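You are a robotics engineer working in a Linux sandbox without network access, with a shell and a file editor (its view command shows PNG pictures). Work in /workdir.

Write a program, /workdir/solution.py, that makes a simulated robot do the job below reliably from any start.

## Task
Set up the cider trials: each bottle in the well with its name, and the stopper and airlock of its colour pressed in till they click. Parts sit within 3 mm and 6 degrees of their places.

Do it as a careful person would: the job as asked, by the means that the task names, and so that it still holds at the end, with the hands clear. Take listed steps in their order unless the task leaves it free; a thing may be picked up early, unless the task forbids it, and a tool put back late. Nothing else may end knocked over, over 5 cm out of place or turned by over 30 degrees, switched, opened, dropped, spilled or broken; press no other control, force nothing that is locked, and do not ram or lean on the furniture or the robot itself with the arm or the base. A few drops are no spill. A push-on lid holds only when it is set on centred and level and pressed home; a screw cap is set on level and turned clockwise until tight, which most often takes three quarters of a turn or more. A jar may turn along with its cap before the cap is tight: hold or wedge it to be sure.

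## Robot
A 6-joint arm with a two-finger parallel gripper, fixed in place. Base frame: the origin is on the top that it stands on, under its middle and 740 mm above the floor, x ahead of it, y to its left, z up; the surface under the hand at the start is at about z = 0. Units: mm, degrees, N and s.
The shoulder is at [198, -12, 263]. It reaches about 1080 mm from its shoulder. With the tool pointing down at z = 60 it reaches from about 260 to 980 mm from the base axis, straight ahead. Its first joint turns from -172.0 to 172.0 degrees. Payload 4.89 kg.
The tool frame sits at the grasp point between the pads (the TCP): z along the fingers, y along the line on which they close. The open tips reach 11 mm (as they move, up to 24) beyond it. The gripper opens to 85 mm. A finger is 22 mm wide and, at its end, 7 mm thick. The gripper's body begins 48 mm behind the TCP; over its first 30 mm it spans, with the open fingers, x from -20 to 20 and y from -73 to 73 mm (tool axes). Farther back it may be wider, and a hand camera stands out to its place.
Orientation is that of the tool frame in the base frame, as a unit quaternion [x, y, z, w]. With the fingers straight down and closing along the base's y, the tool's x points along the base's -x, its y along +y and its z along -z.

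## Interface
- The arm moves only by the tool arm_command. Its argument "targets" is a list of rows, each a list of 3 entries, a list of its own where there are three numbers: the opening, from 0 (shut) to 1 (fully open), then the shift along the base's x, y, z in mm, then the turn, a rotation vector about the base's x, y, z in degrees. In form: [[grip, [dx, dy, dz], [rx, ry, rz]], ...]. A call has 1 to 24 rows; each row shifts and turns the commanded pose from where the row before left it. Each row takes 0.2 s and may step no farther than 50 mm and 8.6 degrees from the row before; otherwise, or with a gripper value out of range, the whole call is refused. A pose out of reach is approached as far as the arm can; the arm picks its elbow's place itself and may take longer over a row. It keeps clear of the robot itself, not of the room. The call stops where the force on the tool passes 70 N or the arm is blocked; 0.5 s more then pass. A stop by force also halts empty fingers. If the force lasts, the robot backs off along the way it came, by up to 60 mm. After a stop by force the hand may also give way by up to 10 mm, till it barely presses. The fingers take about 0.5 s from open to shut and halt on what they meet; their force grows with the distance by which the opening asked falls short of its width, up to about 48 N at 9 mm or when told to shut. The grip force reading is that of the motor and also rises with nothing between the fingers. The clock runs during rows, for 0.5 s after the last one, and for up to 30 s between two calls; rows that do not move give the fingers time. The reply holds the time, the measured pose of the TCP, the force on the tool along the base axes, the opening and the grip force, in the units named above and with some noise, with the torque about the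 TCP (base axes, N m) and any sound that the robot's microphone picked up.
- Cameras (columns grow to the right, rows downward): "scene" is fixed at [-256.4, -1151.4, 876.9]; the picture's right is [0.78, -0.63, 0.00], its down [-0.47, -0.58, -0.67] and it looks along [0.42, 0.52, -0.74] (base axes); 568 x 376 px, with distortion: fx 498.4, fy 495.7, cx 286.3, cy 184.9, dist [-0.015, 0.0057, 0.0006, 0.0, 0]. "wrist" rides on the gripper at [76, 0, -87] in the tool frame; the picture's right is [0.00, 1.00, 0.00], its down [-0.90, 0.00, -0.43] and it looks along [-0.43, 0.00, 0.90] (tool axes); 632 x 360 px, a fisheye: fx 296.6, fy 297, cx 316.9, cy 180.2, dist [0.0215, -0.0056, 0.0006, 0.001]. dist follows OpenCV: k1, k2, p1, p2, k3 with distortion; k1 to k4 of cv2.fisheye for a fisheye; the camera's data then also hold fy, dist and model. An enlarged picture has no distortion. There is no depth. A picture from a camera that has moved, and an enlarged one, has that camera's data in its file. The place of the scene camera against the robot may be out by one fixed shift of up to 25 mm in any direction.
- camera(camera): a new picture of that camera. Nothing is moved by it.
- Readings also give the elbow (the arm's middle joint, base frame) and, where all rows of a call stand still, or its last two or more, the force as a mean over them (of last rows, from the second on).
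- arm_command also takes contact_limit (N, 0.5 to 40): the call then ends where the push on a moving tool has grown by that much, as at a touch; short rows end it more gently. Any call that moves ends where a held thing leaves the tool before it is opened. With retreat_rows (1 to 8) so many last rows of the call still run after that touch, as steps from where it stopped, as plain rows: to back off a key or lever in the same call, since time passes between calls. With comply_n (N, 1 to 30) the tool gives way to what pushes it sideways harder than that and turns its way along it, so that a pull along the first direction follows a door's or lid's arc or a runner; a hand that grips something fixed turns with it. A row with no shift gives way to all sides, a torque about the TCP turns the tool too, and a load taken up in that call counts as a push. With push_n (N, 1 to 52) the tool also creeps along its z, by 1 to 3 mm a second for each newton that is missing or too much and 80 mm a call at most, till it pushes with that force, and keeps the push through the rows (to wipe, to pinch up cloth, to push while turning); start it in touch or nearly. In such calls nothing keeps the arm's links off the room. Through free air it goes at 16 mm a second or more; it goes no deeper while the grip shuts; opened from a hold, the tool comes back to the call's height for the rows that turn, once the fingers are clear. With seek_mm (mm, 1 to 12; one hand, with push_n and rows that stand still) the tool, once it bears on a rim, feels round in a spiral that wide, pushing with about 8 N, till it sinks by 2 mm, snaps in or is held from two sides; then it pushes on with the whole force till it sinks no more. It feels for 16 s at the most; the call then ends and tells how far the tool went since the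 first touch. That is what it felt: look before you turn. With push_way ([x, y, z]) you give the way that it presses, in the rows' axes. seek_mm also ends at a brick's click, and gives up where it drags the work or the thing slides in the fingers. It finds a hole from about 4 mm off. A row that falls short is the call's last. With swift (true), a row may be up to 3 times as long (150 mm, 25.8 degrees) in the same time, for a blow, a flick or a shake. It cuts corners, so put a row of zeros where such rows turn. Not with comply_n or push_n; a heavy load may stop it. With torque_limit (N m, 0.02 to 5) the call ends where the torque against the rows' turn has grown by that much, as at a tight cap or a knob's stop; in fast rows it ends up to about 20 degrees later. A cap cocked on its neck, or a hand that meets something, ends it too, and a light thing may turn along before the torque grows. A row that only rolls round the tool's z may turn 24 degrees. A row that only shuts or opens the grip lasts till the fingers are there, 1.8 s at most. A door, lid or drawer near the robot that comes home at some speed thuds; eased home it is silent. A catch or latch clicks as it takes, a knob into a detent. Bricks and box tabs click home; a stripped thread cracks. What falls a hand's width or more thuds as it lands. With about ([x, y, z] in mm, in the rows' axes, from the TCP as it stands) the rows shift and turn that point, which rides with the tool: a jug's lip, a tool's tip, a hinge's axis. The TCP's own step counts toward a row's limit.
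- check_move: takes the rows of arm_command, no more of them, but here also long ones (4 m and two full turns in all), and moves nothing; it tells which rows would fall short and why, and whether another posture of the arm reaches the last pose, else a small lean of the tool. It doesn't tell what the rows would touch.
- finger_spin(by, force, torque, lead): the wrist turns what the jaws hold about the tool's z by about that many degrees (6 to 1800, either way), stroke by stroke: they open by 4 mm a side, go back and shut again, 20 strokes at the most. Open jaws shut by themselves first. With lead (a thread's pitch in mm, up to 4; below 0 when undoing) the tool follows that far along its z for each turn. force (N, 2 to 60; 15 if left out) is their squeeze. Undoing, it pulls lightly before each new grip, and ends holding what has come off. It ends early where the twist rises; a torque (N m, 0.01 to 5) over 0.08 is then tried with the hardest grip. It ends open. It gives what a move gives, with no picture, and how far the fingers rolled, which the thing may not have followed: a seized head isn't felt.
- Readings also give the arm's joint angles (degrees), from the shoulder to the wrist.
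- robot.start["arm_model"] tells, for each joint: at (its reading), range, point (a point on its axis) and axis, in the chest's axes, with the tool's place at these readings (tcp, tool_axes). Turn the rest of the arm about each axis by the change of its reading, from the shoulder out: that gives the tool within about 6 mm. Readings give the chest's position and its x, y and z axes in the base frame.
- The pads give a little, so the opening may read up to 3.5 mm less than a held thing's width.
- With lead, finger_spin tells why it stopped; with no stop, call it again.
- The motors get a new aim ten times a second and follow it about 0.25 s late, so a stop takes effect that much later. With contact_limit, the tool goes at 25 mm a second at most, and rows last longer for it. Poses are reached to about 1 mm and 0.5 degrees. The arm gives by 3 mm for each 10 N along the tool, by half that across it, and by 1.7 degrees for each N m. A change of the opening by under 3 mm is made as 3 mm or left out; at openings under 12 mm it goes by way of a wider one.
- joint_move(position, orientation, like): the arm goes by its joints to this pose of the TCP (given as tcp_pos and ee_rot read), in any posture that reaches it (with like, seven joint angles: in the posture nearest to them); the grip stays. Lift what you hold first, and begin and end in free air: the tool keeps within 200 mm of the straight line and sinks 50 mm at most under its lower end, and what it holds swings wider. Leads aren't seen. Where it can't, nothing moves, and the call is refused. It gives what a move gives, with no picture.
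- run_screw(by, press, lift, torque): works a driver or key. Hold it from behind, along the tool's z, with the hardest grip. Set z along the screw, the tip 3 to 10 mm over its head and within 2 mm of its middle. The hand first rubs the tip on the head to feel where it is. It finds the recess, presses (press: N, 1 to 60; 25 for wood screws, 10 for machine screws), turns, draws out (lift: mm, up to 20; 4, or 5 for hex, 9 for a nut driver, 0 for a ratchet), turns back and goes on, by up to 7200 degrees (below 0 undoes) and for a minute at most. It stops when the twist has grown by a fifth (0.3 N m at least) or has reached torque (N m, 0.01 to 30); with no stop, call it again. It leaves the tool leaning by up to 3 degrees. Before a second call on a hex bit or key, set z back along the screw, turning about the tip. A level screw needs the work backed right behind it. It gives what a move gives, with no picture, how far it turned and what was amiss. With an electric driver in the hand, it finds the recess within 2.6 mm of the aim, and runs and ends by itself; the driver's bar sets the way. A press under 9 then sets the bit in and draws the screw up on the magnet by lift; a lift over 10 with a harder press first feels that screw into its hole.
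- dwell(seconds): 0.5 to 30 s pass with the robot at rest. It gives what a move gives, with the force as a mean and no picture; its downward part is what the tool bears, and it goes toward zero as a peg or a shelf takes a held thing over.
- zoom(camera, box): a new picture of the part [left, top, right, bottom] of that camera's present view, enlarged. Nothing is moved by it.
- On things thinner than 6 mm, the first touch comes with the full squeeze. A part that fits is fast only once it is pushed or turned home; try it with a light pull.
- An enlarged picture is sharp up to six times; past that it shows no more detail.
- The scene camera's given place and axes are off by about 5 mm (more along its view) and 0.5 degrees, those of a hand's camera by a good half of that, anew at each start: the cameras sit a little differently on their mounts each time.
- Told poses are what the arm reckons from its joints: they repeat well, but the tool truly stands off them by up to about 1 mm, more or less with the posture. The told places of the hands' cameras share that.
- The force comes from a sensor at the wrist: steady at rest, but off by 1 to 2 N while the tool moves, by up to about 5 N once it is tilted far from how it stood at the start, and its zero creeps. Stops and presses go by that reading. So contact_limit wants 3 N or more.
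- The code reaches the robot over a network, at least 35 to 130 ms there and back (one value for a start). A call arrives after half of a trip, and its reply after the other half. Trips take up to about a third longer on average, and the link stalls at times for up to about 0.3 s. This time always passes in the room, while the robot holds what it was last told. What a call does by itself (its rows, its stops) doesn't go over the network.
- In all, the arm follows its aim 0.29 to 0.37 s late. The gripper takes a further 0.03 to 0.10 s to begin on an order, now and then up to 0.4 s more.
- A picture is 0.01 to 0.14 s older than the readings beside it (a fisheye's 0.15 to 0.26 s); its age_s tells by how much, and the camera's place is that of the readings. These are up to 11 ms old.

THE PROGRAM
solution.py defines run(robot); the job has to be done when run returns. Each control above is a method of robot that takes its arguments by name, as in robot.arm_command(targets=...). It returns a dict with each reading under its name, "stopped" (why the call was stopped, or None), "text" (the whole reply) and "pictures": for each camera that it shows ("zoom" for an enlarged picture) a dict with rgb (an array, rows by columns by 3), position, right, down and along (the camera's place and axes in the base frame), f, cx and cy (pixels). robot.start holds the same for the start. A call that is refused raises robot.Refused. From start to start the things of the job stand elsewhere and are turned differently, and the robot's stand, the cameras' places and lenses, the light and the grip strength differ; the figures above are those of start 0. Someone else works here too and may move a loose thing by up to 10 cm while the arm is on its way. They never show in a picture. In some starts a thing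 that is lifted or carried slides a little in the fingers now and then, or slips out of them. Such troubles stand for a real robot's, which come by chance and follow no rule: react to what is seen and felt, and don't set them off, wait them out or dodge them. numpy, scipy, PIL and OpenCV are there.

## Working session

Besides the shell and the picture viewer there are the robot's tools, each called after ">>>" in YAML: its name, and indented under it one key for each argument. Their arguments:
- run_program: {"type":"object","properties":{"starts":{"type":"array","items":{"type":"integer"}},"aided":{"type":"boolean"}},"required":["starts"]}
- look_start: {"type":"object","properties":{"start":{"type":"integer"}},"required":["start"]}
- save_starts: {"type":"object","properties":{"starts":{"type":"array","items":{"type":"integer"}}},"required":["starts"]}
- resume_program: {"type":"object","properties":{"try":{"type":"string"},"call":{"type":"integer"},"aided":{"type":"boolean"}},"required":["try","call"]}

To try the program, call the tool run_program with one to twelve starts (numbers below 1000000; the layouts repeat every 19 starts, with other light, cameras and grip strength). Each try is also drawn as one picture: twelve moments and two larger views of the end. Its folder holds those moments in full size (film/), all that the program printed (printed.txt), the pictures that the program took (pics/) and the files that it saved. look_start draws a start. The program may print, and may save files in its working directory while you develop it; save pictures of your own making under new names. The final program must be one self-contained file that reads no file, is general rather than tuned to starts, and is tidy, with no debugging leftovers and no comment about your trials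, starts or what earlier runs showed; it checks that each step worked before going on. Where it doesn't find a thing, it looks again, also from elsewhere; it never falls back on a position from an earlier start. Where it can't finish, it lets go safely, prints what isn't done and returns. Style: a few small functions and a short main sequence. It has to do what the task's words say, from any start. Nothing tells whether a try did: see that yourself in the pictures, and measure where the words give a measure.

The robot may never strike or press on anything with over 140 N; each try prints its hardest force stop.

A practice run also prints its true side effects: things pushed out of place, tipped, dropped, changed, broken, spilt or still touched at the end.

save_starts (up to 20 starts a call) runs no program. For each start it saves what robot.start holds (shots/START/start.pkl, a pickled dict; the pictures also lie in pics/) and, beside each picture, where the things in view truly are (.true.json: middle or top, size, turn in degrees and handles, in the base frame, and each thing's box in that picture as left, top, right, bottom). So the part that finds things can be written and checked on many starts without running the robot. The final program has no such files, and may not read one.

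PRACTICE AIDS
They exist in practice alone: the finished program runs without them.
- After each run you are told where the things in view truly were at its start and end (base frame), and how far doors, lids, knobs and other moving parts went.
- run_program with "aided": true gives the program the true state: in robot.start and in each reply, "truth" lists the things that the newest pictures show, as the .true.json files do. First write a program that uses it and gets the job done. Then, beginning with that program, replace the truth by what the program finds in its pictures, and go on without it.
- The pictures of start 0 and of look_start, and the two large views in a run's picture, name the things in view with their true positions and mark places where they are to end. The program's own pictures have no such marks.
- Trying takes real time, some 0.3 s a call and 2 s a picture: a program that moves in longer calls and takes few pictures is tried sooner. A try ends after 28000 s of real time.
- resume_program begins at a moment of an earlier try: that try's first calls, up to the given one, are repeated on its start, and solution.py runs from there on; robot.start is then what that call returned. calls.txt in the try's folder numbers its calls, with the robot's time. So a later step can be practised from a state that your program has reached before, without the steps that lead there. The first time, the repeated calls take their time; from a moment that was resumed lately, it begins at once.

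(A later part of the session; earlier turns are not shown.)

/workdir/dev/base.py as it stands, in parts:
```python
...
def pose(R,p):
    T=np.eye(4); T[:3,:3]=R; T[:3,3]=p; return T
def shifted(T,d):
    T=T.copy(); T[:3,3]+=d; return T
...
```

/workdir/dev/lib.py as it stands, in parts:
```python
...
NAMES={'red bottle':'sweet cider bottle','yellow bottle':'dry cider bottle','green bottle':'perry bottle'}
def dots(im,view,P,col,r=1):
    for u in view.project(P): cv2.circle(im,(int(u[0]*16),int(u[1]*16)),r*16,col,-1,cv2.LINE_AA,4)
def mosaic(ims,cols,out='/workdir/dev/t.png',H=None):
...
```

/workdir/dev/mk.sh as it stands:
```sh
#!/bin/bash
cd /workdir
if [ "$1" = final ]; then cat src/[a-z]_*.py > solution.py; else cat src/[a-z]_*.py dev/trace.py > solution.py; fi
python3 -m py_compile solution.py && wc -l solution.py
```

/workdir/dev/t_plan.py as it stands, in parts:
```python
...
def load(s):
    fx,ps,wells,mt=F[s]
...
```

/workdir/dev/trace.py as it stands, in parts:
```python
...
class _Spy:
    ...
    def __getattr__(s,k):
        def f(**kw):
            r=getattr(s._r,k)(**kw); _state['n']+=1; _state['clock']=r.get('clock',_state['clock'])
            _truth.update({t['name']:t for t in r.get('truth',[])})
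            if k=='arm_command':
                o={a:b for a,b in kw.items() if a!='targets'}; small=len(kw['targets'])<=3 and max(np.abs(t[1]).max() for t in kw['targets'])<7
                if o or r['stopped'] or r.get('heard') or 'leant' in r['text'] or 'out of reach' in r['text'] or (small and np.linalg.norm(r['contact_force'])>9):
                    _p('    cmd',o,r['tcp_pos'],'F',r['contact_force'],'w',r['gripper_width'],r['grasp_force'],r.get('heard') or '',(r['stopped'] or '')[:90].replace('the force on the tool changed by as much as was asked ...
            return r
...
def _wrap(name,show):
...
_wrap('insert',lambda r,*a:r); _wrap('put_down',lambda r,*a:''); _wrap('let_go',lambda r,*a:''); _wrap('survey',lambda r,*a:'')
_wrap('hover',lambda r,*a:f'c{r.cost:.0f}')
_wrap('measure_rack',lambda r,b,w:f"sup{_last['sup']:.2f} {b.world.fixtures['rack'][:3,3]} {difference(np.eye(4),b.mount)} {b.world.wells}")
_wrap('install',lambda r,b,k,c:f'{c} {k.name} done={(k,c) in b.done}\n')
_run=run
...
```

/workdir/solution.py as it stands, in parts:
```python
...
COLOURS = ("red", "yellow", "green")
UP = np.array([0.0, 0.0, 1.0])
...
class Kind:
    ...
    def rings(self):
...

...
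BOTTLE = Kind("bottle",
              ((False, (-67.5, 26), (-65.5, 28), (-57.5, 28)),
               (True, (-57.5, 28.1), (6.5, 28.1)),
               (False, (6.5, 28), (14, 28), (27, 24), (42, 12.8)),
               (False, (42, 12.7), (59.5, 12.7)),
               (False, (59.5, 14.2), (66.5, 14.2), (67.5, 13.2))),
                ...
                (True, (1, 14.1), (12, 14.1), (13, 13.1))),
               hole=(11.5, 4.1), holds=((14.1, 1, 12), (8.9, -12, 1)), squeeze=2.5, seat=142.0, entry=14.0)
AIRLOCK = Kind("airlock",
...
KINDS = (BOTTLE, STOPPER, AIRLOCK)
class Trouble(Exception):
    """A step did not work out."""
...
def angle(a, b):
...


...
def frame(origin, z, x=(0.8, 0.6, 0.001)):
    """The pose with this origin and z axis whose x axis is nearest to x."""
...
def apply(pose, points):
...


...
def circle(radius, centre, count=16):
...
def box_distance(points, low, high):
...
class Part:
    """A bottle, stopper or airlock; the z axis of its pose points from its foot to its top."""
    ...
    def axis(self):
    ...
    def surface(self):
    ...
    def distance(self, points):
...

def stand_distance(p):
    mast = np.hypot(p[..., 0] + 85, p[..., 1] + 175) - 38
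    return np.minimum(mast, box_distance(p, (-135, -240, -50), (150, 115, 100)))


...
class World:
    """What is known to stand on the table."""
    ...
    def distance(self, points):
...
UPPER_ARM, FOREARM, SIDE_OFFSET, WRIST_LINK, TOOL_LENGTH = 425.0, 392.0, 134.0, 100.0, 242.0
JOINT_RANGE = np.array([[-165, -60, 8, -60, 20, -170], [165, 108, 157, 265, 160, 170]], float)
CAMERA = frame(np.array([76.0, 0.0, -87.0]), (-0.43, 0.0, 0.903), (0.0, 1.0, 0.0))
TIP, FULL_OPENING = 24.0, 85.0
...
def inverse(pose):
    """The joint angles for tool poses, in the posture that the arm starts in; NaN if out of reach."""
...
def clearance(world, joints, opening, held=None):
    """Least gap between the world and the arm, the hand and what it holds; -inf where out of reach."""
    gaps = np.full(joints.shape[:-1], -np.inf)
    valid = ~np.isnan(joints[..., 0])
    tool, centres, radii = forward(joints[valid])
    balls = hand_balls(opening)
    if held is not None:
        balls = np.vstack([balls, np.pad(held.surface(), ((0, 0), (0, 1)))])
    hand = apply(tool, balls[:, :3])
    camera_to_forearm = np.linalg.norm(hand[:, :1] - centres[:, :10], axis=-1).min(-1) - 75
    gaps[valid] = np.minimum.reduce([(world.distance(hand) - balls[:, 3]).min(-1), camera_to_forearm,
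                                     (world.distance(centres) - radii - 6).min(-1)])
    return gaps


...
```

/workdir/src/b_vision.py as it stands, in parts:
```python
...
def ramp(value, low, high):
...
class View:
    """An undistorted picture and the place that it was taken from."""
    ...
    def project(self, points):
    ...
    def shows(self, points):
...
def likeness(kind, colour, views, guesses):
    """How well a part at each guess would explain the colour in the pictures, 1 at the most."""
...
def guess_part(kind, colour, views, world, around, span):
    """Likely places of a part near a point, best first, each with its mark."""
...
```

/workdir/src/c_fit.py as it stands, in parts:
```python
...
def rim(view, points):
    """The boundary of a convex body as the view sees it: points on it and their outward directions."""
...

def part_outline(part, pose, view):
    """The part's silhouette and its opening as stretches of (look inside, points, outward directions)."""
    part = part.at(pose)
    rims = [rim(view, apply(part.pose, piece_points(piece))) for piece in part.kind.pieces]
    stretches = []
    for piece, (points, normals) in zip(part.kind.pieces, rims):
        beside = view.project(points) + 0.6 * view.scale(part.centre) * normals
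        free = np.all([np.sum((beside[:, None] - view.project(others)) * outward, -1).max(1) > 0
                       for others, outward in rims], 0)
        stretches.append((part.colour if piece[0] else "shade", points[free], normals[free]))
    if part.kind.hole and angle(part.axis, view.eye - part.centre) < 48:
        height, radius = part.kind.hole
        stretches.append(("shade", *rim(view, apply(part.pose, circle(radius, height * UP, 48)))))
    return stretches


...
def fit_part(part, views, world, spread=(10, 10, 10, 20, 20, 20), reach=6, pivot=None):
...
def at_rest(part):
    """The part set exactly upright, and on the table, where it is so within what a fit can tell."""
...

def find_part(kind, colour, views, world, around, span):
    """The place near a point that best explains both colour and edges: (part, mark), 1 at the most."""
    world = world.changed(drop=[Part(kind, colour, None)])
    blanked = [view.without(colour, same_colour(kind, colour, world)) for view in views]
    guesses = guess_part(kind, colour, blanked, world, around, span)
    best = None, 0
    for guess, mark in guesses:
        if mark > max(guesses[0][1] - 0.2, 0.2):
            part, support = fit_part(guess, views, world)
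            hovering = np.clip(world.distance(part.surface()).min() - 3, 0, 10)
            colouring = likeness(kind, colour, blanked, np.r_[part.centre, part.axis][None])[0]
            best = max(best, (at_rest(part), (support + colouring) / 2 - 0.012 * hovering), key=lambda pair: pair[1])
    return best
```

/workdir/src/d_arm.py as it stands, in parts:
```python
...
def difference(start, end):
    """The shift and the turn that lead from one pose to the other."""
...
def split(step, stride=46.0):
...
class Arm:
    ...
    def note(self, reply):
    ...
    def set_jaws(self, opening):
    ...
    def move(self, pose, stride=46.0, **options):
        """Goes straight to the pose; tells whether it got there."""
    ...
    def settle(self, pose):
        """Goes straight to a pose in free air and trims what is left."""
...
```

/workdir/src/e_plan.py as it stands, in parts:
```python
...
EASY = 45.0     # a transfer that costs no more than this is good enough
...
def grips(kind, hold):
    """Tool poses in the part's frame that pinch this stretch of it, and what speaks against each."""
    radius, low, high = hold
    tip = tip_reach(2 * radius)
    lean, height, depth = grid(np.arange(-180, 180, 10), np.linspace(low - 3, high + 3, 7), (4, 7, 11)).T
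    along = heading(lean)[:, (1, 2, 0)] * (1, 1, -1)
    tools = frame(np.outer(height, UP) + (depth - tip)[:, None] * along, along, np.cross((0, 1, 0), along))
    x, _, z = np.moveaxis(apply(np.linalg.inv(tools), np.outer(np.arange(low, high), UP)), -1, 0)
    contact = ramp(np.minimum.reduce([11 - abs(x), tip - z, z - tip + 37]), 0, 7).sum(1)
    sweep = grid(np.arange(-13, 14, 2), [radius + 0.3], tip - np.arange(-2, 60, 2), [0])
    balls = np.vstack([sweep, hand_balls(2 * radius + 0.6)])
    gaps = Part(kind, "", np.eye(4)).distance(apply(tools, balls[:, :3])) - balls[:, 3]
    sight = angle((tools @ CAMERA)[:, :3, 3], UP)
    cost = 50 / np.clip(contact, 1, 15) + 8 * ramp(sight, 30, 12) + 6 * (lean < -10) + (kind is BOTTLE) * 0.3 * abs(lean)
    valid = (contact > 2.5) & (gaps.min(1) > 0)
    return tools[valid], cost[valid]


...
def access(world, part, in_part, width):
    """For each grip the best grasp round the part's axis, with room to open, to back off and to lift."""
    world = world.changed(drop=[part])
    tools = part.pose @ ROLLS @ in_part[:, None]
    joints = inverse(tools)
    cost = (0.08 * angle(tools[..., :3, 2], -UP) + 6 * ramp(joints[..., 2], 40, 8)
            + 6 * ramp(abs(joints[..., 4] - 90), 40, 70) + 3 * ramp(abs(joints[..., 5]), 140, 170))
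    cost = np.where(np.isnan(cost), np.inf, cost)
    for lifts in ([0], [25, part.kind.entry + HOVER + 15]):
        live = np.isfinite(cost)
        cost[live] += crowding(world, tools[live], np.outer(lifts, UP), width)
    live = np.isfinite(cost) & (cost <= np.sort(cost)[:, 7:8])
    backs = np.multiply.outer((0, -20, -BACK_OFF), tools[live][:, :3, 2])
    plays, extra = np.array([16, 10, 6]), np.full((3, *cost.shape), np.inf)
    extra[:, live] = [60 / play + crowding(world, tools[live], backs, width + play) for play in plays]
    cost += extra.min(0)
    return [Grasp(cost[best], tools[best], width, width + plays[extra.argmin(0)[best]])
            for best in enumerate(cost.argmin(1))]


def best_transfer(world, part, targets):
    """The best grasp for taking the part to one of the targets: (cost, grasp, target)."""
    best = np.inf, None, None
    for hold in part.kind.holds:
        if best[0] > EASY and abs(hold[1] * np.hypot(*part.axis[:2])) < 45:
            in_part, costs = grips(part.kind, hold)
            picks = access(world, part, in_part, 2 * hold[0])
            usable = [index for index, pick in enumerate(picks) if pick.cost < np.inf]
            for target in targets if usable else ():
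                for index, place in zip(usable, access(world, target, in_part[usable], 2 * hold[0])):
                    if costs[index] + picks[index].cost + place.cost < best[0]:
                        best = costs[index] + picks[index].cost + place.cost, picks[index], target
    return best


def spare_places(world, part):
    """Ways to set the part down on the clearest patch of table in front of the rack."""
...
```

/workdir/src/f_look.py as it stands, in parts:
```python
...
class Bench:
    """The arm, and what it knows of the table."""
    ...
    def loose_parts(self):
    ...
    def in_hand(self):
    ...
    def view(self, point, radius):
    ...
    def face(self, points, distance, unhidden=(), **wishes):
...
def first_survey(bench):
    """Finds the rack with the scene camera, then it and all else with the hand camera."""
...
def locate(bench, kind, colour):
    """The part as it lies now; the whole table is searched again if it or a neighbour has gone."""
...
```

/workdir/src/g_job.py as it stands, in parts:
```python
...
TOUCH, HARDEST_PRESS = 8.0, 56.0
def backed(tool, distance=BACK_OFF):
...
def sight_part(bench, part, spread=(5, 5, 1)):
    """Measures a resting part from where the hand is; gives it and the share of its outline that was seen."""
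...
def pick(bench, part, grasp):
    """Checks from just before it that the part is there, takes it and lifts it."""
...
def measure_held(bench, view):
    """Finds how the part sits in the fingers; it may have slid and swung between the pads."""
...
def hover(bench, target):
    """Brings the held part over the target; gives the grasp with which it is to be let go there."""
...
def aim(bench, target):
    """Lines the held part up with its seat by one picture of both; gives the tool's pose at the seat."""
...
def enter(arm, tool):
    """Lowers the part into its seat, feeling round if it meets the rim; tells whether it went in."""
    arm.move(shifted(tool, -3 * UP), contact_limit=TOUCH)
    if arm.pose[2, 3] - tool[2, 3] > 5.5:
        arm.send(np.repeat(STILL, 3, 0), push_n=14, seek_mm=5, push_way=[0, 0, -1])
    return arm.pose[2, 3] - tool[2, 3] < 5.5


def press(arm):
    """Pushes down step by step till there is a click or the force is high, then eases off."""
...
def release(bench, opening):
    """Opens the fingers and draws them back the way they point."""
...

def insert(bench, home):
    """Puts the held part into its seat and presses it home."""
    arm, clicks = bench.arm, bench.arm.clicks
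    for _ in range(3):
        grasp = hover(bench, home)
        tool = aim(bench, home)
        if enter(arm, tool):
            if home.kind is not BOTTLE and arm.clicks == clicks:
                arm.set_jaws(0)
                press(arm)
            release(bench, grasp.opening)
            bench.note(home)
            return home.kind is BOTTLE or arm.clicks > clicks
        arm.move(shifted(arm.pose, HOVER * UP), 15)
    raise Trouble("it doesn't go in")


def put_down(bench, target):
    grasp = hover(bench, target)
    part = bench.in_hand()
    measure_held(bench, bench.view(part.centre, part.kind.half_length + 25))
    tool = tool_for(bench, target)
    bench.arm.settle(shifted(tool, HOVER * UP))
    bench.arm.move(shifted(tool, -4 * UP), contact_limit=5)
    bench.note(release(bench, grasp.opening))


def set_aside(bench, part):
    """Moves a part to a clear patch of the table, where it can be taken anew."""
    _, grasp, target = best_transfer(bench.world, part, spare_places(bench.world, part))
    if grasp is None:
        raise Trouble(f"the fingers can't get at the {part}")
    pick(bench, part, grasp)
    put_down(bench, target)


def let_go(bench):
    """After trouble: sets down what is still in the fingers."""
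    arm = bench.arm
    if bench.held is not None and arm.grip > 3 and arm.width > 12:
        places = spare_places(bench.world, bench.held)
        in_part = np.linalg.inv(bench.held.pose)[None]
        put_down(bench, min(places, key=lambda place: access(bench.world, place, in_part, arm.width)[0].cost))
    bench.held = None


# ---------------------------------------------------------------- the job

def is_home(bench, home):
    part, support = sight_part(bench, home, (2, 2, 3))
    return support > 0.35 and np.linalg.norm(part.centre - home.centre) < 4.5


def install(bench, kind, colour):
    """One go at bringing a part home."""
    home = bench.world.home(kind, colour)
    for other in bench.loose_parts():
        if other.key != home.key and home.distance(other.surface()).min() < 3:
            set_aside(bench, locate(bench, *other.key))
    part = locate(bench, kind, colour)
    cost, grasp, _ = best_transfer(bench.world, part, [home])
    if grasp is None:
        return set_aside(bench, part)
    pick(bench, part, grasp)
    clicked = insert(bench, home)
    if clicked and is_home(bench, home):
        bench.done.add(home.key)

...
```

```bash
cd /workdir && python3 - <<'EOF'
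s=open('src/a_model.py').read()
s=s.replace("[165, 108, 157, 265, 160, 170]","[165, 108, 157, 255, 140, 170]")
s=s.replace("squeeze=2.5","squeeze=4.5")
s=s.replace('''def stand_distance(p):
    mast = np.hypot(p[..., 0] + 85, p[..., 1] + 175) - 38
    return np.minimum(mast, box_distance(p, (-135, -240, -50), (150, 115, 100)))
''','''def plinth_distance(p):
    return box_distance(p, (-135, -240, -50), (150, 115, 100))


def stand_distance(p):
    return np.minimum(plinth_distance(p), np.hypot(p[..., 0] + 85, p[..., 1] + 175) - 38)
''')
s=s.replace('''    gaps[valid] = np.minimum.reduce([(world.distance(hand) - balls[:, 3]).min(-1), camera_to_forearm,
                                     (world.distance(centres) - radii - 6).min(-1)])''','''    links = np.minimum(world.distance(centres) - 6, plinth_distance(centres) - 35) - radii
    gaps[valid] = np.minimum.reduce([(world.distance(hand) - balls[:, 3]).min(-1), camera_to_forearm, links.min(-1)])''')
open('src/a_model.py','w').write(s)

s=open('src/c_fit.py').read()
s=s.replace('''def part_outline(part, pose, view):''','''def label_edge(bottle, view, height, outward):
    """The stretch of the label's upper or lower edge that faces the view."""
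    middle = bottle.centre + height * bottle.axis
    points, normals = rim(view, apply(bottle.pose, circle(BOTTLE.rings[:, 1].max(), height * UP, 64)))
    front = angle(points - middle, view.eye - points) < 82
    away = view.project(points + outward * bottle.axis) - view.project(points)
    return bottle.colour, points[front], (normals * np.sign(np.sum(normals * away, 1, keepdims=True)))[front]


def part_outline(part, pose, view):''')
s=s.replace('''    if part.kind.hole and angle''','''    if part.kind is BOTTLE:
        (low, _), (high, _) = BOTTLE.pieces[1][1:]
        stretches[:1] = label_edge(part, view, low, -1), label_edge(part, view, high, 1)
    if part.kind.hole and angle''')
open('src/c_fit.py','w').write(s)

s=open('src/e_plan.py').read()
s=s.replace('''    valid = (contact > 2.5) & (gaps.min(1) > 0)
    return tools[valid], cost[valid]
''','''    order = [index for index in np.argsort(cost) if contact[index] > 2.5 and gaps[index].min() > 0]
    return [(tools[batch], cost[batch]) for batch in np.array_split(order, len(order) // 120 + 1)]
''')
s=s.replace('''"""Tool poses in the part's frame that pinch this stretch of it, and what speaks against each."""''','''"""Batches, best first, of tool poses in the part's frame that pinch this stretch of it, with their costs."""''')
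s=s.replace("+ 6 * ramp(abs(joints[..., 4] - 90), 40, 70) +","+ 6 * ramp(abs(joints[..., 4] - 80), 35, 60) +")
old=s[s.index("    for hold in part.kind.holds:"):s.index("    return best\n")]
new='''    for hold in part.kind.holds:
        if best[0] < EASY or abs(hold[1] * np.hypot(*part.axis[:2])) > 45:
            continue
        for in_part, costs in grips(part.kind, hold):
            picks = access(world, part, in_part, 2 * hold[0]) if costs[0] + 12 < best[0] else []
            usable = [index for index, pick in enumerate(picks) if costs[index] + pick.cost + 5 < best[0]]
            for target in targets if usable else ():
                for index, place in zip(usable, access(world, target, in_part[usable], 2 * hold[0])):
                    if costs[index] + picks[index].cost + place.cost < best[0]:
                        best = costs[index] + picks[index].cost + place.cost, picks[index], target
'''
s=s.replace(old,new)
open('src/e_plan.py','w').write(s)
EOF
sed -i 's/    for k in KINDS: print.*//' dev/t_plan.py
cat > dev/dumps.py <<'EOF'
from lib import *
KN={k.name:k for k in KINDS}
def P_(t): return Part(KN[t[0]],t[1],t[2]) if t is not None else None
class FakeArm: pass
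def load_dump(f):
    d=pickle.load(open(f,'rb')); pic=dict(d['pic']); pic['rgb']=cv2.imdecode(pic['rgb'],1)
    b=Bench.__new__(Bench); b.arm=FakeArm(); b.arm.pose=d['tool']; b.arm.width=d['width']; b.wood=d['wood']; b.mount=d['mount']
    b.world=World(d['fixtures'],{p.key:p for p in map(P_,d['parts'])},d['wells']); b.held=P_(d['held']); b.done=set()
    v=View(pic,b.wood,b.mount); b.view=lambda *a:v
    return b,v,d
def terr(p,d):
    t=d['truth'].get(NAMES.get(str(p),str(p))); return (p.centre-t['centre'],t['tilt']) if t else (np.zeros(3)*np.nan,-1)
def over(v,parts): 
    im=v.rgb.copy()
    for p in parts:
        for _,Q,_ in part_outline(p,p.pose,v): dots(im,v,Q[v.shows(Q)],(0,255,255))
    return im
EOF
cat > dev/t_held.py <<'EOF'
from dumps import *
np.set_printoptions(precision=1); ims=[]
for f in sorted(glob.glob(sys.argv[1])):
    b,v,d=load_dump(f)
    if 'held' in f:
        if sys.argv[2] not in str(b.held): continue
        h0=b.held; measure_held(b,v); p=b.in_hand(); print(f[5:],p,difference(h0.pose,b.held.pose),round(fit_part(p,[v],b.world,(.1,)*6,2)[1],2),terr(p,d))
    else:
        p0=P_(d['part'])
        if sys.argv[2] not in str(p0): continue
        p,s=sight_part(b,p0); print(f[5:],p,p.centre-p0.centre,round(s,2),terr(p,d))
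    ims.append(over(v,[p]))
mosaic(ims[:12],4,H=450)
EOF
python3 dev/t_held.py 'runs/014*/d*.pkl' bottle;  OPENBLAS_NUM_THREADS=1 timeout 570 python3 dev/t_plan.py
```

```text
014_start1/d029_sight.pkl green bottle [-0.5  0.6  0.3] 0.8 (array([-1.5, -0.8, -0.2]), 0)
014_start1/d037_held.pkl green bottle [ 2.3 -0.4 -2.1  0.3 -0.6 -0. ] 0.72 (array([-1.4, -1. ,  1.6]), 1)
014_start1/d044_sight.pkl green bottle [-0.2 -0.1  1.3] 0.63 (array([-2.3, -1. ,  0.9]), 0)
014_start1/d053_sight.pkl yellow bottle [ 0.  -0.5 -0.5] 0.78 (array([-1. , -1.3, -1. ]), 0)
014_start1/d060_held.pkl yellow bottle [-1.3 -1.8  3.3  0.8  1.5 -0.1] 0.58 (array([-1.4, -2.8, -2.7]), 0)
014_start1/d066_sight.pkl yellow bottle [ 1.1 -2.2 -1.7] 0.46 (array([-0. , -3.1, -2. ]), 0)
014_start1/d074_sight.pkl red bottle [-0.4  0.   0.8] 0.86 (array([-0.7, -0.9,  0.3]), 0)
014_start1/d080_held.pkl red bottle [ 2.1 -0.3 -1.8  0.  -0.   0.1] 0.62 (array([-1.3, -0.6,  1.8]), 1)
014_start1/d088_sight.pkl red bottle [-0.2  0.3  0.5] 0.69 (array([-1.4, -0.6,  0.3]), 0)
--- 0 
yellow bottle   t   0 z 68 c38 w28+16 phi30 tilt30 pick14 pl8+16 [2.6s]
red stopper     t  62 z 13 c51 w28+16 phi30 tilt32 pick14 pl19+16 [2.0s]
yellow airlock  t  89 z 17 c41 w31+16 phi-100 tilt16 pick13 pl16+16 [0.7s]
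--- 1 
--- 3 
green stopper   t  61 z 13 c45 w28+16 phi70 tilt10 pick11 pl23+16 [3.5s]
--- 2 CLEAR yellow airlock c35 w31+16 phi50 tilt50 pick15 pl15+16

red airlock     t  87 z 16 c39 w31+16 phi-90 tilt4 pick11 pl19+16 [1.7s]
--- 4 
yellow bottle   t   0 z 68 c27 w28+16 phi20 tilt20 pick7 pl7+16 [1.9s]
red stopper     t   0 z 13 c52 w28+16 phi0 tilt0 pick28 pl12+16 [2.0s]
red airlock     t  88 z 16 c39 w31+16 phi70 tilt19 pick14 pl21+16 [0.6s]
--- 5 
--- 6 
yellow bottle   t   0 z 68 c31 w28+16 phi20 tilt20 pick11 pl7+16 [1.5s]
yellow airlock  t  88 z 16 c39 w31+16 phi80 tilt13 pick16 pl19+16 [1.3s]
--- 7 
yellow bottle   t   0 z 68 c27 w28+16 phi10 tilt10 pick11 pl6+16 [2.5s]
red airlock     t  89 z 16 c41 w31+16 phi110 tilt23 pick15 pl21+16 [1.1s]
--- 8 
yellow stopper  t   0 z 13 c41 w28+16 phi20 tilt20 pick14 pl15+16 [1.3s]
green airlock   t  87 z 16 c41 w34+16 phi70 tilt24 pick22 pl11+16 [0.8s]
--- 9 
red stopper     t   0 z 13 c41 w28+16 phi20 tilt20 pick14 pl16+16 [2.8s]
--- 12 
yellow bottle   t   0 z 68 c35 w28+16 phi30 tilt30 pick11 pl8+16 [2.0s]
red airlock     t  89 z 16 c42 w31+16 phi-110 tilt22 pick13 pl18+16 [1.0s]
--- 10 
yellow bottle   t   0 z 68 c27 w28+16 phi20 tilt20 pick7 pl7+16 [2.7s]
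yellow stopper  t   0 z 13 c39 w28+16 phi20 tilt20 pick11 pl16+16 [3.1s]
yellow airlock  t  94 z 25 NONE!!! [2.6s]   ASIDE c47 w31+6 phi90 tilt48 pick29 pl12+16 [3.0s] THEN c29 w31+16 phi40 tilt50 pick15 pl11+16
red airlock     t  89 z 16 c53 w34+10 phi70 tilt25 pick24 pl20+16 [2.9s]
--- 13 
green stopper   t 158 z 17 NONE!!! [2.2s]   ASIDE c40 w18+16 phi110 tilt50 pick14 pl16+16 [3.3s] THEN c54 w28+16 phi-100 tilt10 pick15 pl21+16
yellow airlock  t  89 z 16 c41 w31+16 phi-100 tilt15 pick12 pl18+16 [1.6s]
red airlock     t  89 z 16 c38 w31+16 phi70 tilt19 pick13 pl20+16 [1.0s]
--- 14 
--- 16 
green stopper   t  64 z 12 c56 w28+16 phi-70 tilt7 pick15 pl23+16 [1.8s]
yellow airlock  t  89 z 16 c56 w31+10 phi-100 tilt19 pick23 pl22+16 [1.2s]
red airlock     t  89 z 16 c40 w31+10 phi80 tilt10 pick18 pl17+16 [0.5s]
--- 15 
--- 17 
red airlock     t  89 z 16 c42 w31+16 phi100 tilt20 pick18 pl19+16 [0.9s]
--- 18 CLEAR yellow airlock c26 w34+16 phi80 tilt27 pick11 pl10+16
```

View /workdir/dev/t.png

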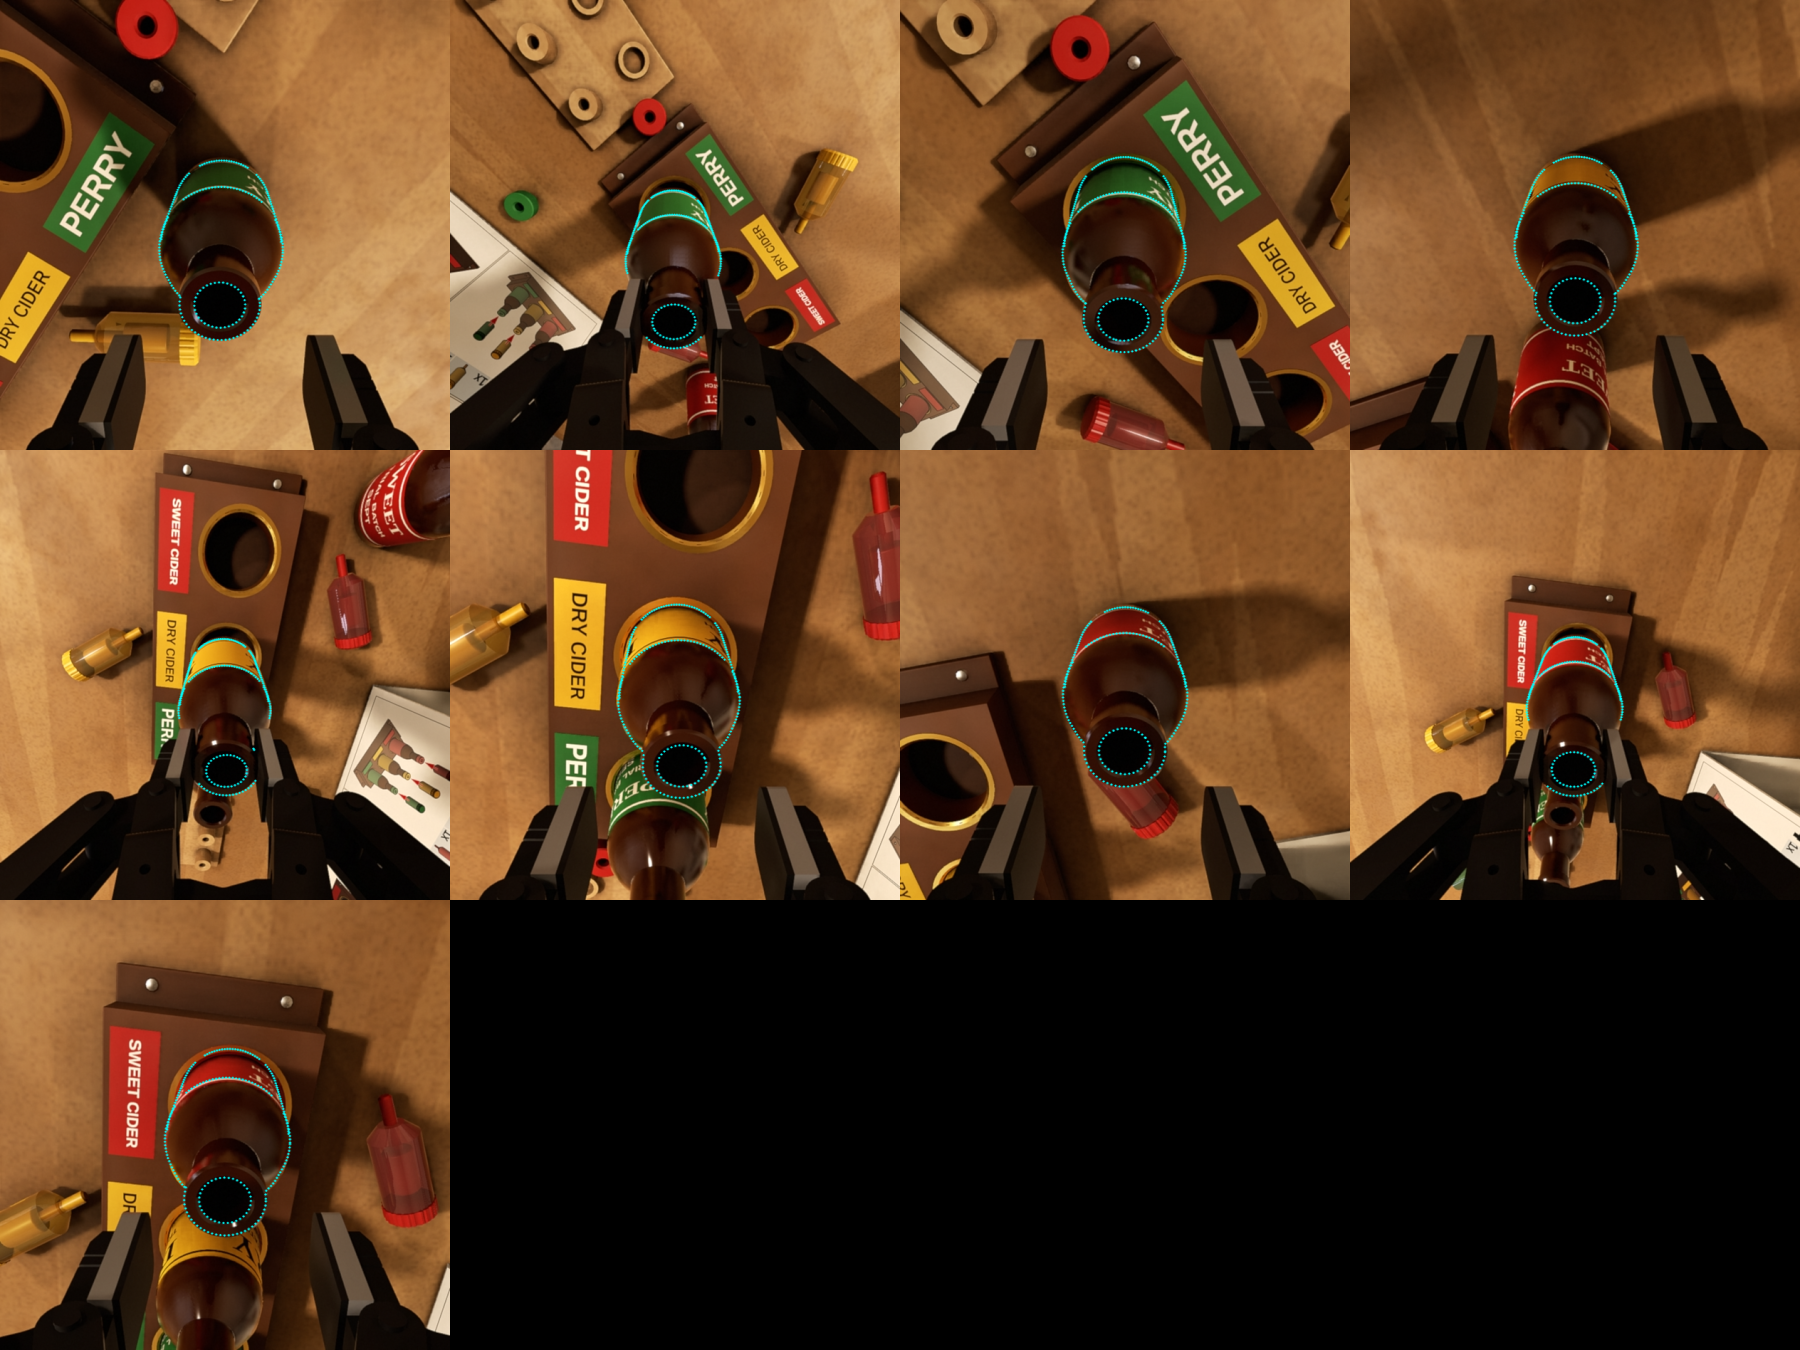

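```bash
cd /workdir && python3 - <<'EOF'
s=open('src/c_fit.py').read()
old=s[s.index("    guesses = guess_part("):s.index("            part, support = fit_part(guess")]
new='''    home = world.home(kind, colour)
    guesses = guess_part(kind, colour, blanked, world, around, span)
    guesses.append((home, colouring(home, blanked) if np.abs(home.centre - around)[:2].max() < span else 0))
    best = None, 0
    for guess, mark in guesses:
        if mark > max(guesses[0][1] - 0.2, 0.2):
'''
s=s.replace(old,new)
s=s.replace('''            colouring = likeness(kind, colour, blanked, np.r_[part.centre, part.axis][None])[0]
            best = max(best, (at_rest(part), (support + colouring) / 2 - 0.012 * hovering), key=lambda pair: pair[1])
''','''            mark = (support + colouring(part, blanked)) / 2 - 0.012 * hovering
            best = max(best, (at_rest(part), mark), key=lambda pair: pair[1])
''')
s=s.replace('''def find_part(kind, colour''','''def colouring(part, views):
    return likeness(part.kind, part.colour, views, np.r_[part.centre, part.axis][None])[0]


def find_part(kind, colour''')
open('src/c_fit.py','w').write(s)

s=open('src/g_job.py').read()
s=s.replace("arm.move(shifted(tool, -3 * UP), contact_limit=TOUCH)","arm.move(shifted(tool, -7 * UP), contact_limit=TOUCH)")
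old=s[s.index("def insert(bench, home)"):s.index("def put_down")]
new='''def insert(bench, home):
    """Puts the held part into its seat and presses it; tells whether it clicked, if it has to."""
    arm, clicks = bench.arm, bench.arm.clicks
    for _ in range(3):
        grasp = hover(bench, home)
        if enter(arm, aim(bench, home)):
            if home.kind is not BOTTLE and arm.clicks == clicks:
                arm.set_jaws(0)
                press(arm)
            release(bench, grasp.opening)
            bench.note(home)
            return home.kind is BOTTLE or arm.clicks > clicks
        arm.move(shifted(arm.pose, HOVER * UP), 15)
    raise Trouble("it doesn't go in")


def press_from_above(bench, part, home):
    """Presses a part that stands in its seat with the shut fingertips."""
    arm = bench.arm
    tips = frame((part.kind.half_length + TIP) * UP, -UP)
    tool = access(bench.world, part, tips[None], 0)[0].tool
    bench.go([inverse(backed(tool, HOVER))])
    arm.set_jaws(0)
    arm.settle(backed(tool, 10))
    arm.move(backed(tool, -8), contact_limit=TOUCH)
    clicks = arm.clicks
    press(arm)
    proud = arm.pose[2, 3] - (home.pose @ tips)[2, 3]
    arm.move(backed(tool, HOVER), 15)
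    arm.set_jaws(FULL_OPENING / 2)
    if arm.clicks == clicks and abs(proud) > 3:
        raise Trouble("it doesn't click")


'''
s=s.replace(old,new)
old=s[s.index("def set_aside"):]
new='''def set_aside(bench, part):
    """Moves a part to a clear patch of the table, where it can be taken anew; tells whether that was possible."""
    _, grasp, target = best_transfer(bench.world, part, spare_places(bench.world, part))
    if grasp is not None:
        pick(bench, part, grasp)
        put_down(bench, target)
    return grasp is not None


def let_go(bench):
    """After trouble: sets down what is still in the fingers, on a clear patch or else right below."""
    arm = bench.arm
    if bench.held is not None and arm.grip > 3 and arm.width > 12:
        in_part, opening = np.linalg.inv(bench.held.pose)[None], arm.width + 12
        places = spare_places(bench.world, bench.held)
        try:
            put_down(bench, min(places, key=lambda place: access(bench.world, place, in_part, arm.width)[0].cost))
        except Trouble:
            arm.move(shifted(arm.pose, -arm.pose[2, 3] * UP), contact_limit=5)
            bench.note(release(bench, opening))
    bench.held = None


# ---------------------------------------------------------------- the job

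def near(part, home):
    return np.linalg.norm(part.centre - home.centre) < 7 and angle(part.axis, home.axis) < 9


def make_room(bench, part):
    """Moves a part that can't be taken home from where it lies, or else the neighbour that is in the way."""
    neighbours = sorted(bench.loose_parts(), key=lambda other: other.distance(part.surface()).min())
    if not set_aside(bench, part) and not any(set_aside(bench, locate(bench, *other.key)) for other in neighbours[1:3]):
        raise Trouble("the fingers can't get at it")


def install(bench, kind, colour):
    """One go at bringing a part home; tells whether it is there now."""
    home = bench.world.home(kind, colour)
    part = locate(bench, kind, colour)
    if near(part, home):
        if kind is not BOTTLE:
            press_from_above(bench, part, home)
        return True
    for other in bench.loose_parts():
        if other is not part and home.distance(other.surface()).min() < 3:
            return make_room(bench, locate(bench, *other.key))
    _, grasp, _ = best_transfer(bench.world, part, [home])
    if grasp is None:
        return make_room(bench, part)
    pick(bench, part, grasp)
    clicked = insert(bench, home)
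    seen, support = sight_part(bench, home)
    return clicked and support > 0.35 and near(seen, home)


def install_all(bench, kind):
    """Brings the three parts of a kind home, the farthest first; what fails is tried again after the others."""
    order = sorted(COLOURS, key=lambda colour: -np.linalg.norm(bench.world.home(kind, colour).centre))
    for colour in order * 6:
        below = KINDS[:KINDS.index(kind)]
        if (kind, colour) not in bench.done and all((other, colour) in bench.done for other in below):
            try:
                if install(bench, kind, colour):
                    bench.done.add(bench.note(bench.world.home(kind, colour)).key)
            except Trouble as trouble:
                print(f"{colour} {kind.name}: {trouble}")
                let_go(bench)


def run(robot):
    bench = Bench(robot)
    try:
        first_survey(bench)
        for kind in KINDS:
            install_all(bench, kind)
        bench.face(bench.world.fixtures["rack"][None, :3, 3], 600)
    except Trouble as trouble:
        print(f"Stopped: {trouble}")
    for kind, colour in itertools.product(KINDS, COLOURS):
        if (kind, colour) not in bench.done:
            print(f"Not done: the {colour} {kind.name} is not home.")
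'''
s=s.replace(old,new)
open('src/g_job.py','w').write(s)
s=open('dev/trace.py').read()
s=s.replace("done={(k,c) in b.done}","done={r}").replace("r['text'][:400] if 'seek_mm' in o or 'leant' in r['text'] or 'out of reach' in r['text'] else ''","' | '.join(l[:160] for l in r['text'].split('\\n') if any(w in l for w in ('leant','out of reach','first touch')))")
s=s.replace("_wrap('hover'","_wrap('press_from_above',lambda r,*a:''); _wrap('hover'")
s=s.replace("or (small and np.linalg.norm(r['contact_force'])>9)","or (small and np.linalg.norm(r['contact_force'])>44)")
open('dev/trace.py','w').write(s)
EOF
dev/mk.sh
```

```text
1476 solution.py
```

>>> run_program:
  starts: [0,2,3,4,13,16]
  aided: true

```text
start 0: the program ran to its end; ended at 653 s after 358 calls; force stops 0; side effects: none; picture: runs/016_start0/film.png
truly, at the start (base frame, mm): sweet cider bottle middle [158.0, -330.0, 68.0], turned -150.0 degrees; dry cider bottle middle [-74.0, -581.0, 68.0], turned 91.0 degrees; perry bottle middle [27.0, -545.0, 68.0], turned -41.0 degrees; red stopper middle [179.0, -725.0, 12.0], turned -139.0 degrees; red airlock middle [226.0, -591.0, 16.0], turned -116.0 degrees; yellow stopper middle [273.0, -792.0, 13.0], turned 53.0 degrees; yellow airlock middle [256.0, -936.0, 16.0], turned 52.0 degrees; green stopper middle [255.0, -684.0, 13.0], turned -54.0 degrees; green airlock middle [-2.0, -792.0, 16.0], turned -89.0 degrees; airlock board middle [168.0, -845.0, 13.0], turned -90.0 degrees
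truly, at the end (base frame, mm): sweet cider bottle middle [156.0, -459.0, 76.0], turned 6.0 degrees; dry cider bottle middle [155.0, -551.0, 76.0], turned 166.0 degrees; perry bottle middle [155.0, -640.0, 76.0], turned -55.0 degrees; red stopper middle [156.0, -459.0, 142.0], turned -12.0 degrees; red airlock middle [156.0, -459.0, 179.0], turned 60.0 degrees; yellow stopper middle [155.0, -551.0, 142.0], turned 86.0 degrees; yellow airlock middle [59.0, -538.0, 16.0], turned 5.0 degrees; green stopper middle [155.0, -640.0, 142.0], turned -51.0 degrees; green airlock middle [155.0, -640.0, 179.0], turned -152.0 degrees
red stopper: there is no room for the hand there
red stopper: there is no room for the hand there
yellow airlock: there is no free way for the arm
yellow airlock: there is no free way for the arm
yellow airlock: there is no free way for the arm
yellow airlock: it is no longer where it was
yellow airlock: the fingers can't get at it
yellow airlock: the fingers can't get at it
Not done: the yellow airlock is not home.
calls 358 clock 653.0 cpu 113

start 2: the program ran to its end; ended at 690 s after 341 calls; force stops 0; side effects: none; picture: runs/016_start2/film.png
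truly, at the start (base frame, mm): sweet cider bottle middle [342.0, -202.0, 68.0], turned -107.0 degrees; dry cider bottle middle [347.0, -393.0, 68.0], turned 9.0 degrees; perry bottle middle [107.0, -399.0, 68.0], turned -124.0 degrees; red stopper middle [368.0, -471.0, 13.0], turned -19.0 degrees; red airlock middle [81.0, -557.0, 16.0], turned -126.0 degrees; yellow stopper middle [111.0, -473.0, 13.0], turned -33.0 degrees; yellow airlock middle [205.0, -494.0, 50.0], turned 160.0 degrees; green stopper middle [46.0, -703.0, 13.0], turned -42.0 degrees; green airlock middle [295.0, -682.0, 16.0], turned -147.0 degrees; leaflet middle [472.0, -752.0, 133.0], turned -91.0 degrees; airlock board middle [185.0, -665.0, 13.0], turned -90.0 degrees
truly, at the end (base frame, mm): sweet cider bottle middle [205.0, -310.0, 76.0], turned -172.0 degrees; dry cider bottle middle [205.0, -399.0, 76.0], turned 94.0 degrees; perry bottle middle [205.0, -490.0, 76.0], turned -120.0 degrees; red stopper middle [205.0, -310.0, 142.0], turned 97.0 degrees; red airlock middle [205.0, -310.0, 179.0], turned 1.0 degrees; yellow stopper middle [205.0, -399.0, 142.0], turned 151.0 degrees; yellow airlock middle [205.0, -399.0, 179.0], turned -85.0 degrees; green stopper middle [205.0, -490.0, 142.0], turned -26.0 degrees; green airlock middle [205.0, -490.0, 179.0], turned -119.0 degrees
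red bottle: the arm was stopped on its way
yellow stopper: it didn't come up with the hand
red airlock: there is no free way for the arm
calls 341 clock 689.5 cpu 126

start 3: the program ran to its end; ended at 594 s after 302 calls; force stops 0; side effects: none; picture: runs/016_start3/film.png
truly, at the start (base frame, mm): sweet cider bottle middle [549.0, -216.0, 68.0], turned -22.0 degrees; dry cider bottle middle [403.0, -34.0, 68.0], turned -163.0 degrees; perry bottle middle [390.0, -427.0, 68.0], turned 18.0 degrees; red stopper middle [735.0, -324.0, 13.0], turned -29.0 degrees; red airlock middle [662.0, -613.0, 16.0], turned -144.0 degrees; yellow stopper middle [629.0, -247.0, 13.0], turned -77.0 degrees; yellow airlock middle [566.0, -570.0, 16.0], turned 108.0 degrees; green stopper middle [574.0, -473.0, 12.0], turned -28.0 degrees; green airlock middle [790.0, -576.0, 16.0], turned -104.0 degrees
truly, at the end (base frame, mm): sweet cider bottle middle [435.0, -215.0, 76.0], turned -107.0 degrees; dry cider bottle middle [499.0, -280.0, 76.0], turned 8.0 degrees; perry bottle middle [563.0, -343.0, 76.0], turned -119.0 degrees; red stopper middle [435.0, -215.0, 142.0], turned -51.0 degrees; red airlock middle [435.0, -215.0, 179.0], turned -127.0 degrees; yellow stopper middle [499.0, -280.0, 142.0], turned 62.0 degrees; yellow airlock middle [499.0, -280.0, 179.0], turned -119.0 degrees; green stopper middle [564.0, -339.0, 150.0], turned -156.0 degrees; green airlock middle [790.0, -576.0, 16.0], turned -104.0 degrees
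green stopper: there is no room for the hand there
green stopper: there is no room for the hand there
green stopper: there is no room for the hand there
green stopper: the arm was stopped on its way
green stopper: the arm was stopped on its way
Not done: the green stopper is not home.
Not done: the green airlock is not home.
calls 302 clock 594.3 cpu 99

start 4: the program ran to its end; ended at 705 s after 384 calls; force stops 0; side effects: none; picture: runs/016_start4/film.png
truly, at the start (base frame, mm): sweet cider bottle middle [318.0, -265.0, 68.0], turned 5.0 degrees; dry cider bottle middle [211.0, -149.0, 68.0], turned -170.0 degrees; perry bottle middle [208.0, -317.0, 68.0], turned 137.0 degrees; red stopper middle [316.0, -531.0, 13.0], turned -48.0 degrees; red airlock middle [355.0, -853.0, 16.0], turned -52.0 degrees; yellow stopper middle [97.0, -868.0, 13.0], turned -159.0 degrees; yellow airlock middle [385.0, -537.0, 16.0], turned 89.0 degrees; green stopper middle [112.0, -514.0, 13.0], turned 80.0 degrees; green airlock middle [243.0, -896.0, 18.0], turned -153.0 degrees
truly, at the end (base frame, mm): sweet cider bottle middle [255.0, -409.0, 76.0], turned -144.0 degrees; dry cider bottle middle [255.0, -501.0, 76.0], turned -78.0 degrees; perry bottle middle [256.0, -590.0, 76.0], turned 44.0 degrees; red stopper middle [255.0, -409.0, 142.0], turned -54.0 degrees; red airlock middle [255.0, -409.0, 179.0], turned -127.0 degrees; yellow stopper middle [255.0, -501.0, 142.0], turned -108.0 degrees; yellow airlock middle [255.0, -501.0, 179.0], turned 77.0 degrees; green stopper middle [256.0, -590.0, 142.0], turned -20.0 degrees; green airlock middle [256.0, -590.0, 179.0], turned 102.0 degrees
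yellow stopper: it didn't come up with the hand
yellow stopper: there is no room for the hand there
yellow stopper: there is no free way for the arm
yellow stopper: there is no free way for the arm
red airlock: it is no longer where it was
calls 384 clock 704.8 cpu 122

start 13: the program ran to its end; ended at 589 s after 313 calls; force stops 0; side effects: none; picture: runs/016_start13/film.png
truly, at the start (base frame, mm): sweet cider bottle middle [411.0, -382.0, 68.0], turned -106.0 degrees; dry cider bottle middle [124.0, -301.0, 68.0], turned -25.0 degrees; perry bottle middle [408.0, -474.0, 68.0], turned -100.0 degrees; red stopper middle [305.0, -676.0, 13.0], turned -52.0 degrees; red airlock middle [391.0, -567.0, 16.0], turned 142.0 degrees; yellow stopper middle [61.0, -745.0, 13.0], turned 83.0 degrees; yellow airlock middle [117.0, -407.0, 16.0], turned -162.0 degrees; green stopper middle [261.0, -646.0, 17.0], turned 110.0 degrees; green airlock middle [80.0, -655.0, 16.0], turned -34.0 degrees; airlock board middle [205.0, -731.0, 13.0], turned -99.0 degrees
truly, at the end (base frame, mm): sweet cider bottle middle [256.0, -359.0, 76.0], turned -23.0 degrees; dry cider bottle middle [255.0, -450.0, 76.0], turned 94.0 degrees; perry bottle middle [255.0, -541.0, 76.0], turned -64.0 degrees; red stopper middle [256.0, -359.0, 142.0], turned 10.0 degrees; red airlock middle [256.0, -359.0, 179.0], turned -10.0 degrees; yellow stopper middle [255.0, -450.0, 142.0], turned -127.0 degrees; yellow airlock middle [255.0, -450.0, 179.0], turned -167.0 degrees; green stopper middle [255.0, -541.0, 142.0], turned 3.0 degrees; green airlock middle [255.0, -541.0, 179.0], turned 56.0 degrees
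green stopper: it didn't come up with the hand
yellow airlock: there is no free way for the arm
yellow airlock: there is no free way for the arm
calls 313 clock 588.6 cpu 109

start 16: the program ran to its end; ended at 494 s after 259 calls; force stops 0; side effects: none; picture: runs/016_start16/film.png
truly, at the start (base frame, mm): sweet cider bottle middle [384.0, 35.0, 68.0], turned -123.0 degrees; dry cider bottle middle [193.0, -234.0, 68.0], turned 5.0 degrees; perry bottle middle [343.0, -380.0, 68.0], turned 2.0 degrees; red stopper middle [544.0, -164.0, 13.0], turned 137.0 degrees; red airlock middle [738.0, -445.0, 16.0], turned -130.0 degrees; yellow stopper middle [534.0, -104.0, 13.0], turned 21.0 degrees; yellow airlock middle [683.0, -370.0, 16.0], turned 34.0 degrees; green stopper middle [601.0, -349.0, 12.0], turned 2.0 degrees; green airlock middle [618.0, -538.0, 16.0], turned -42.0 degrees
truly, at the end (base frame, mm): sweet cider bottle middle [399.0, -180.0, 76.0], turned 120.0 degrees; dry cider bottle middle [463.0, -243.0, 76.0], turned 154.0 degrees; perry bottle middle [527.0, -308.0, 76.0], turned -62.0 degrees; red stopper middle [399.0, -180.0, 142.0], turned 139.0 degrees; red airlock middle [399.0, -180.0, 179.0], turned -92.0 degrees; yellow stopper middle [463.0, -243.0, 142.0], turned -80.0 degrees; yellow airlock middle [463.0, -243.0, 179.0], turned 7.0 degrees; green stopper middle [527.0, -308.0, 142.0], turned 117.0 degrees; green airlock middle [527.0, -308.0, 179.0], turned -106.0 degrees
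green stopper: there is no room for the hand there
calls 259 clock 493.8 cpu 81
```

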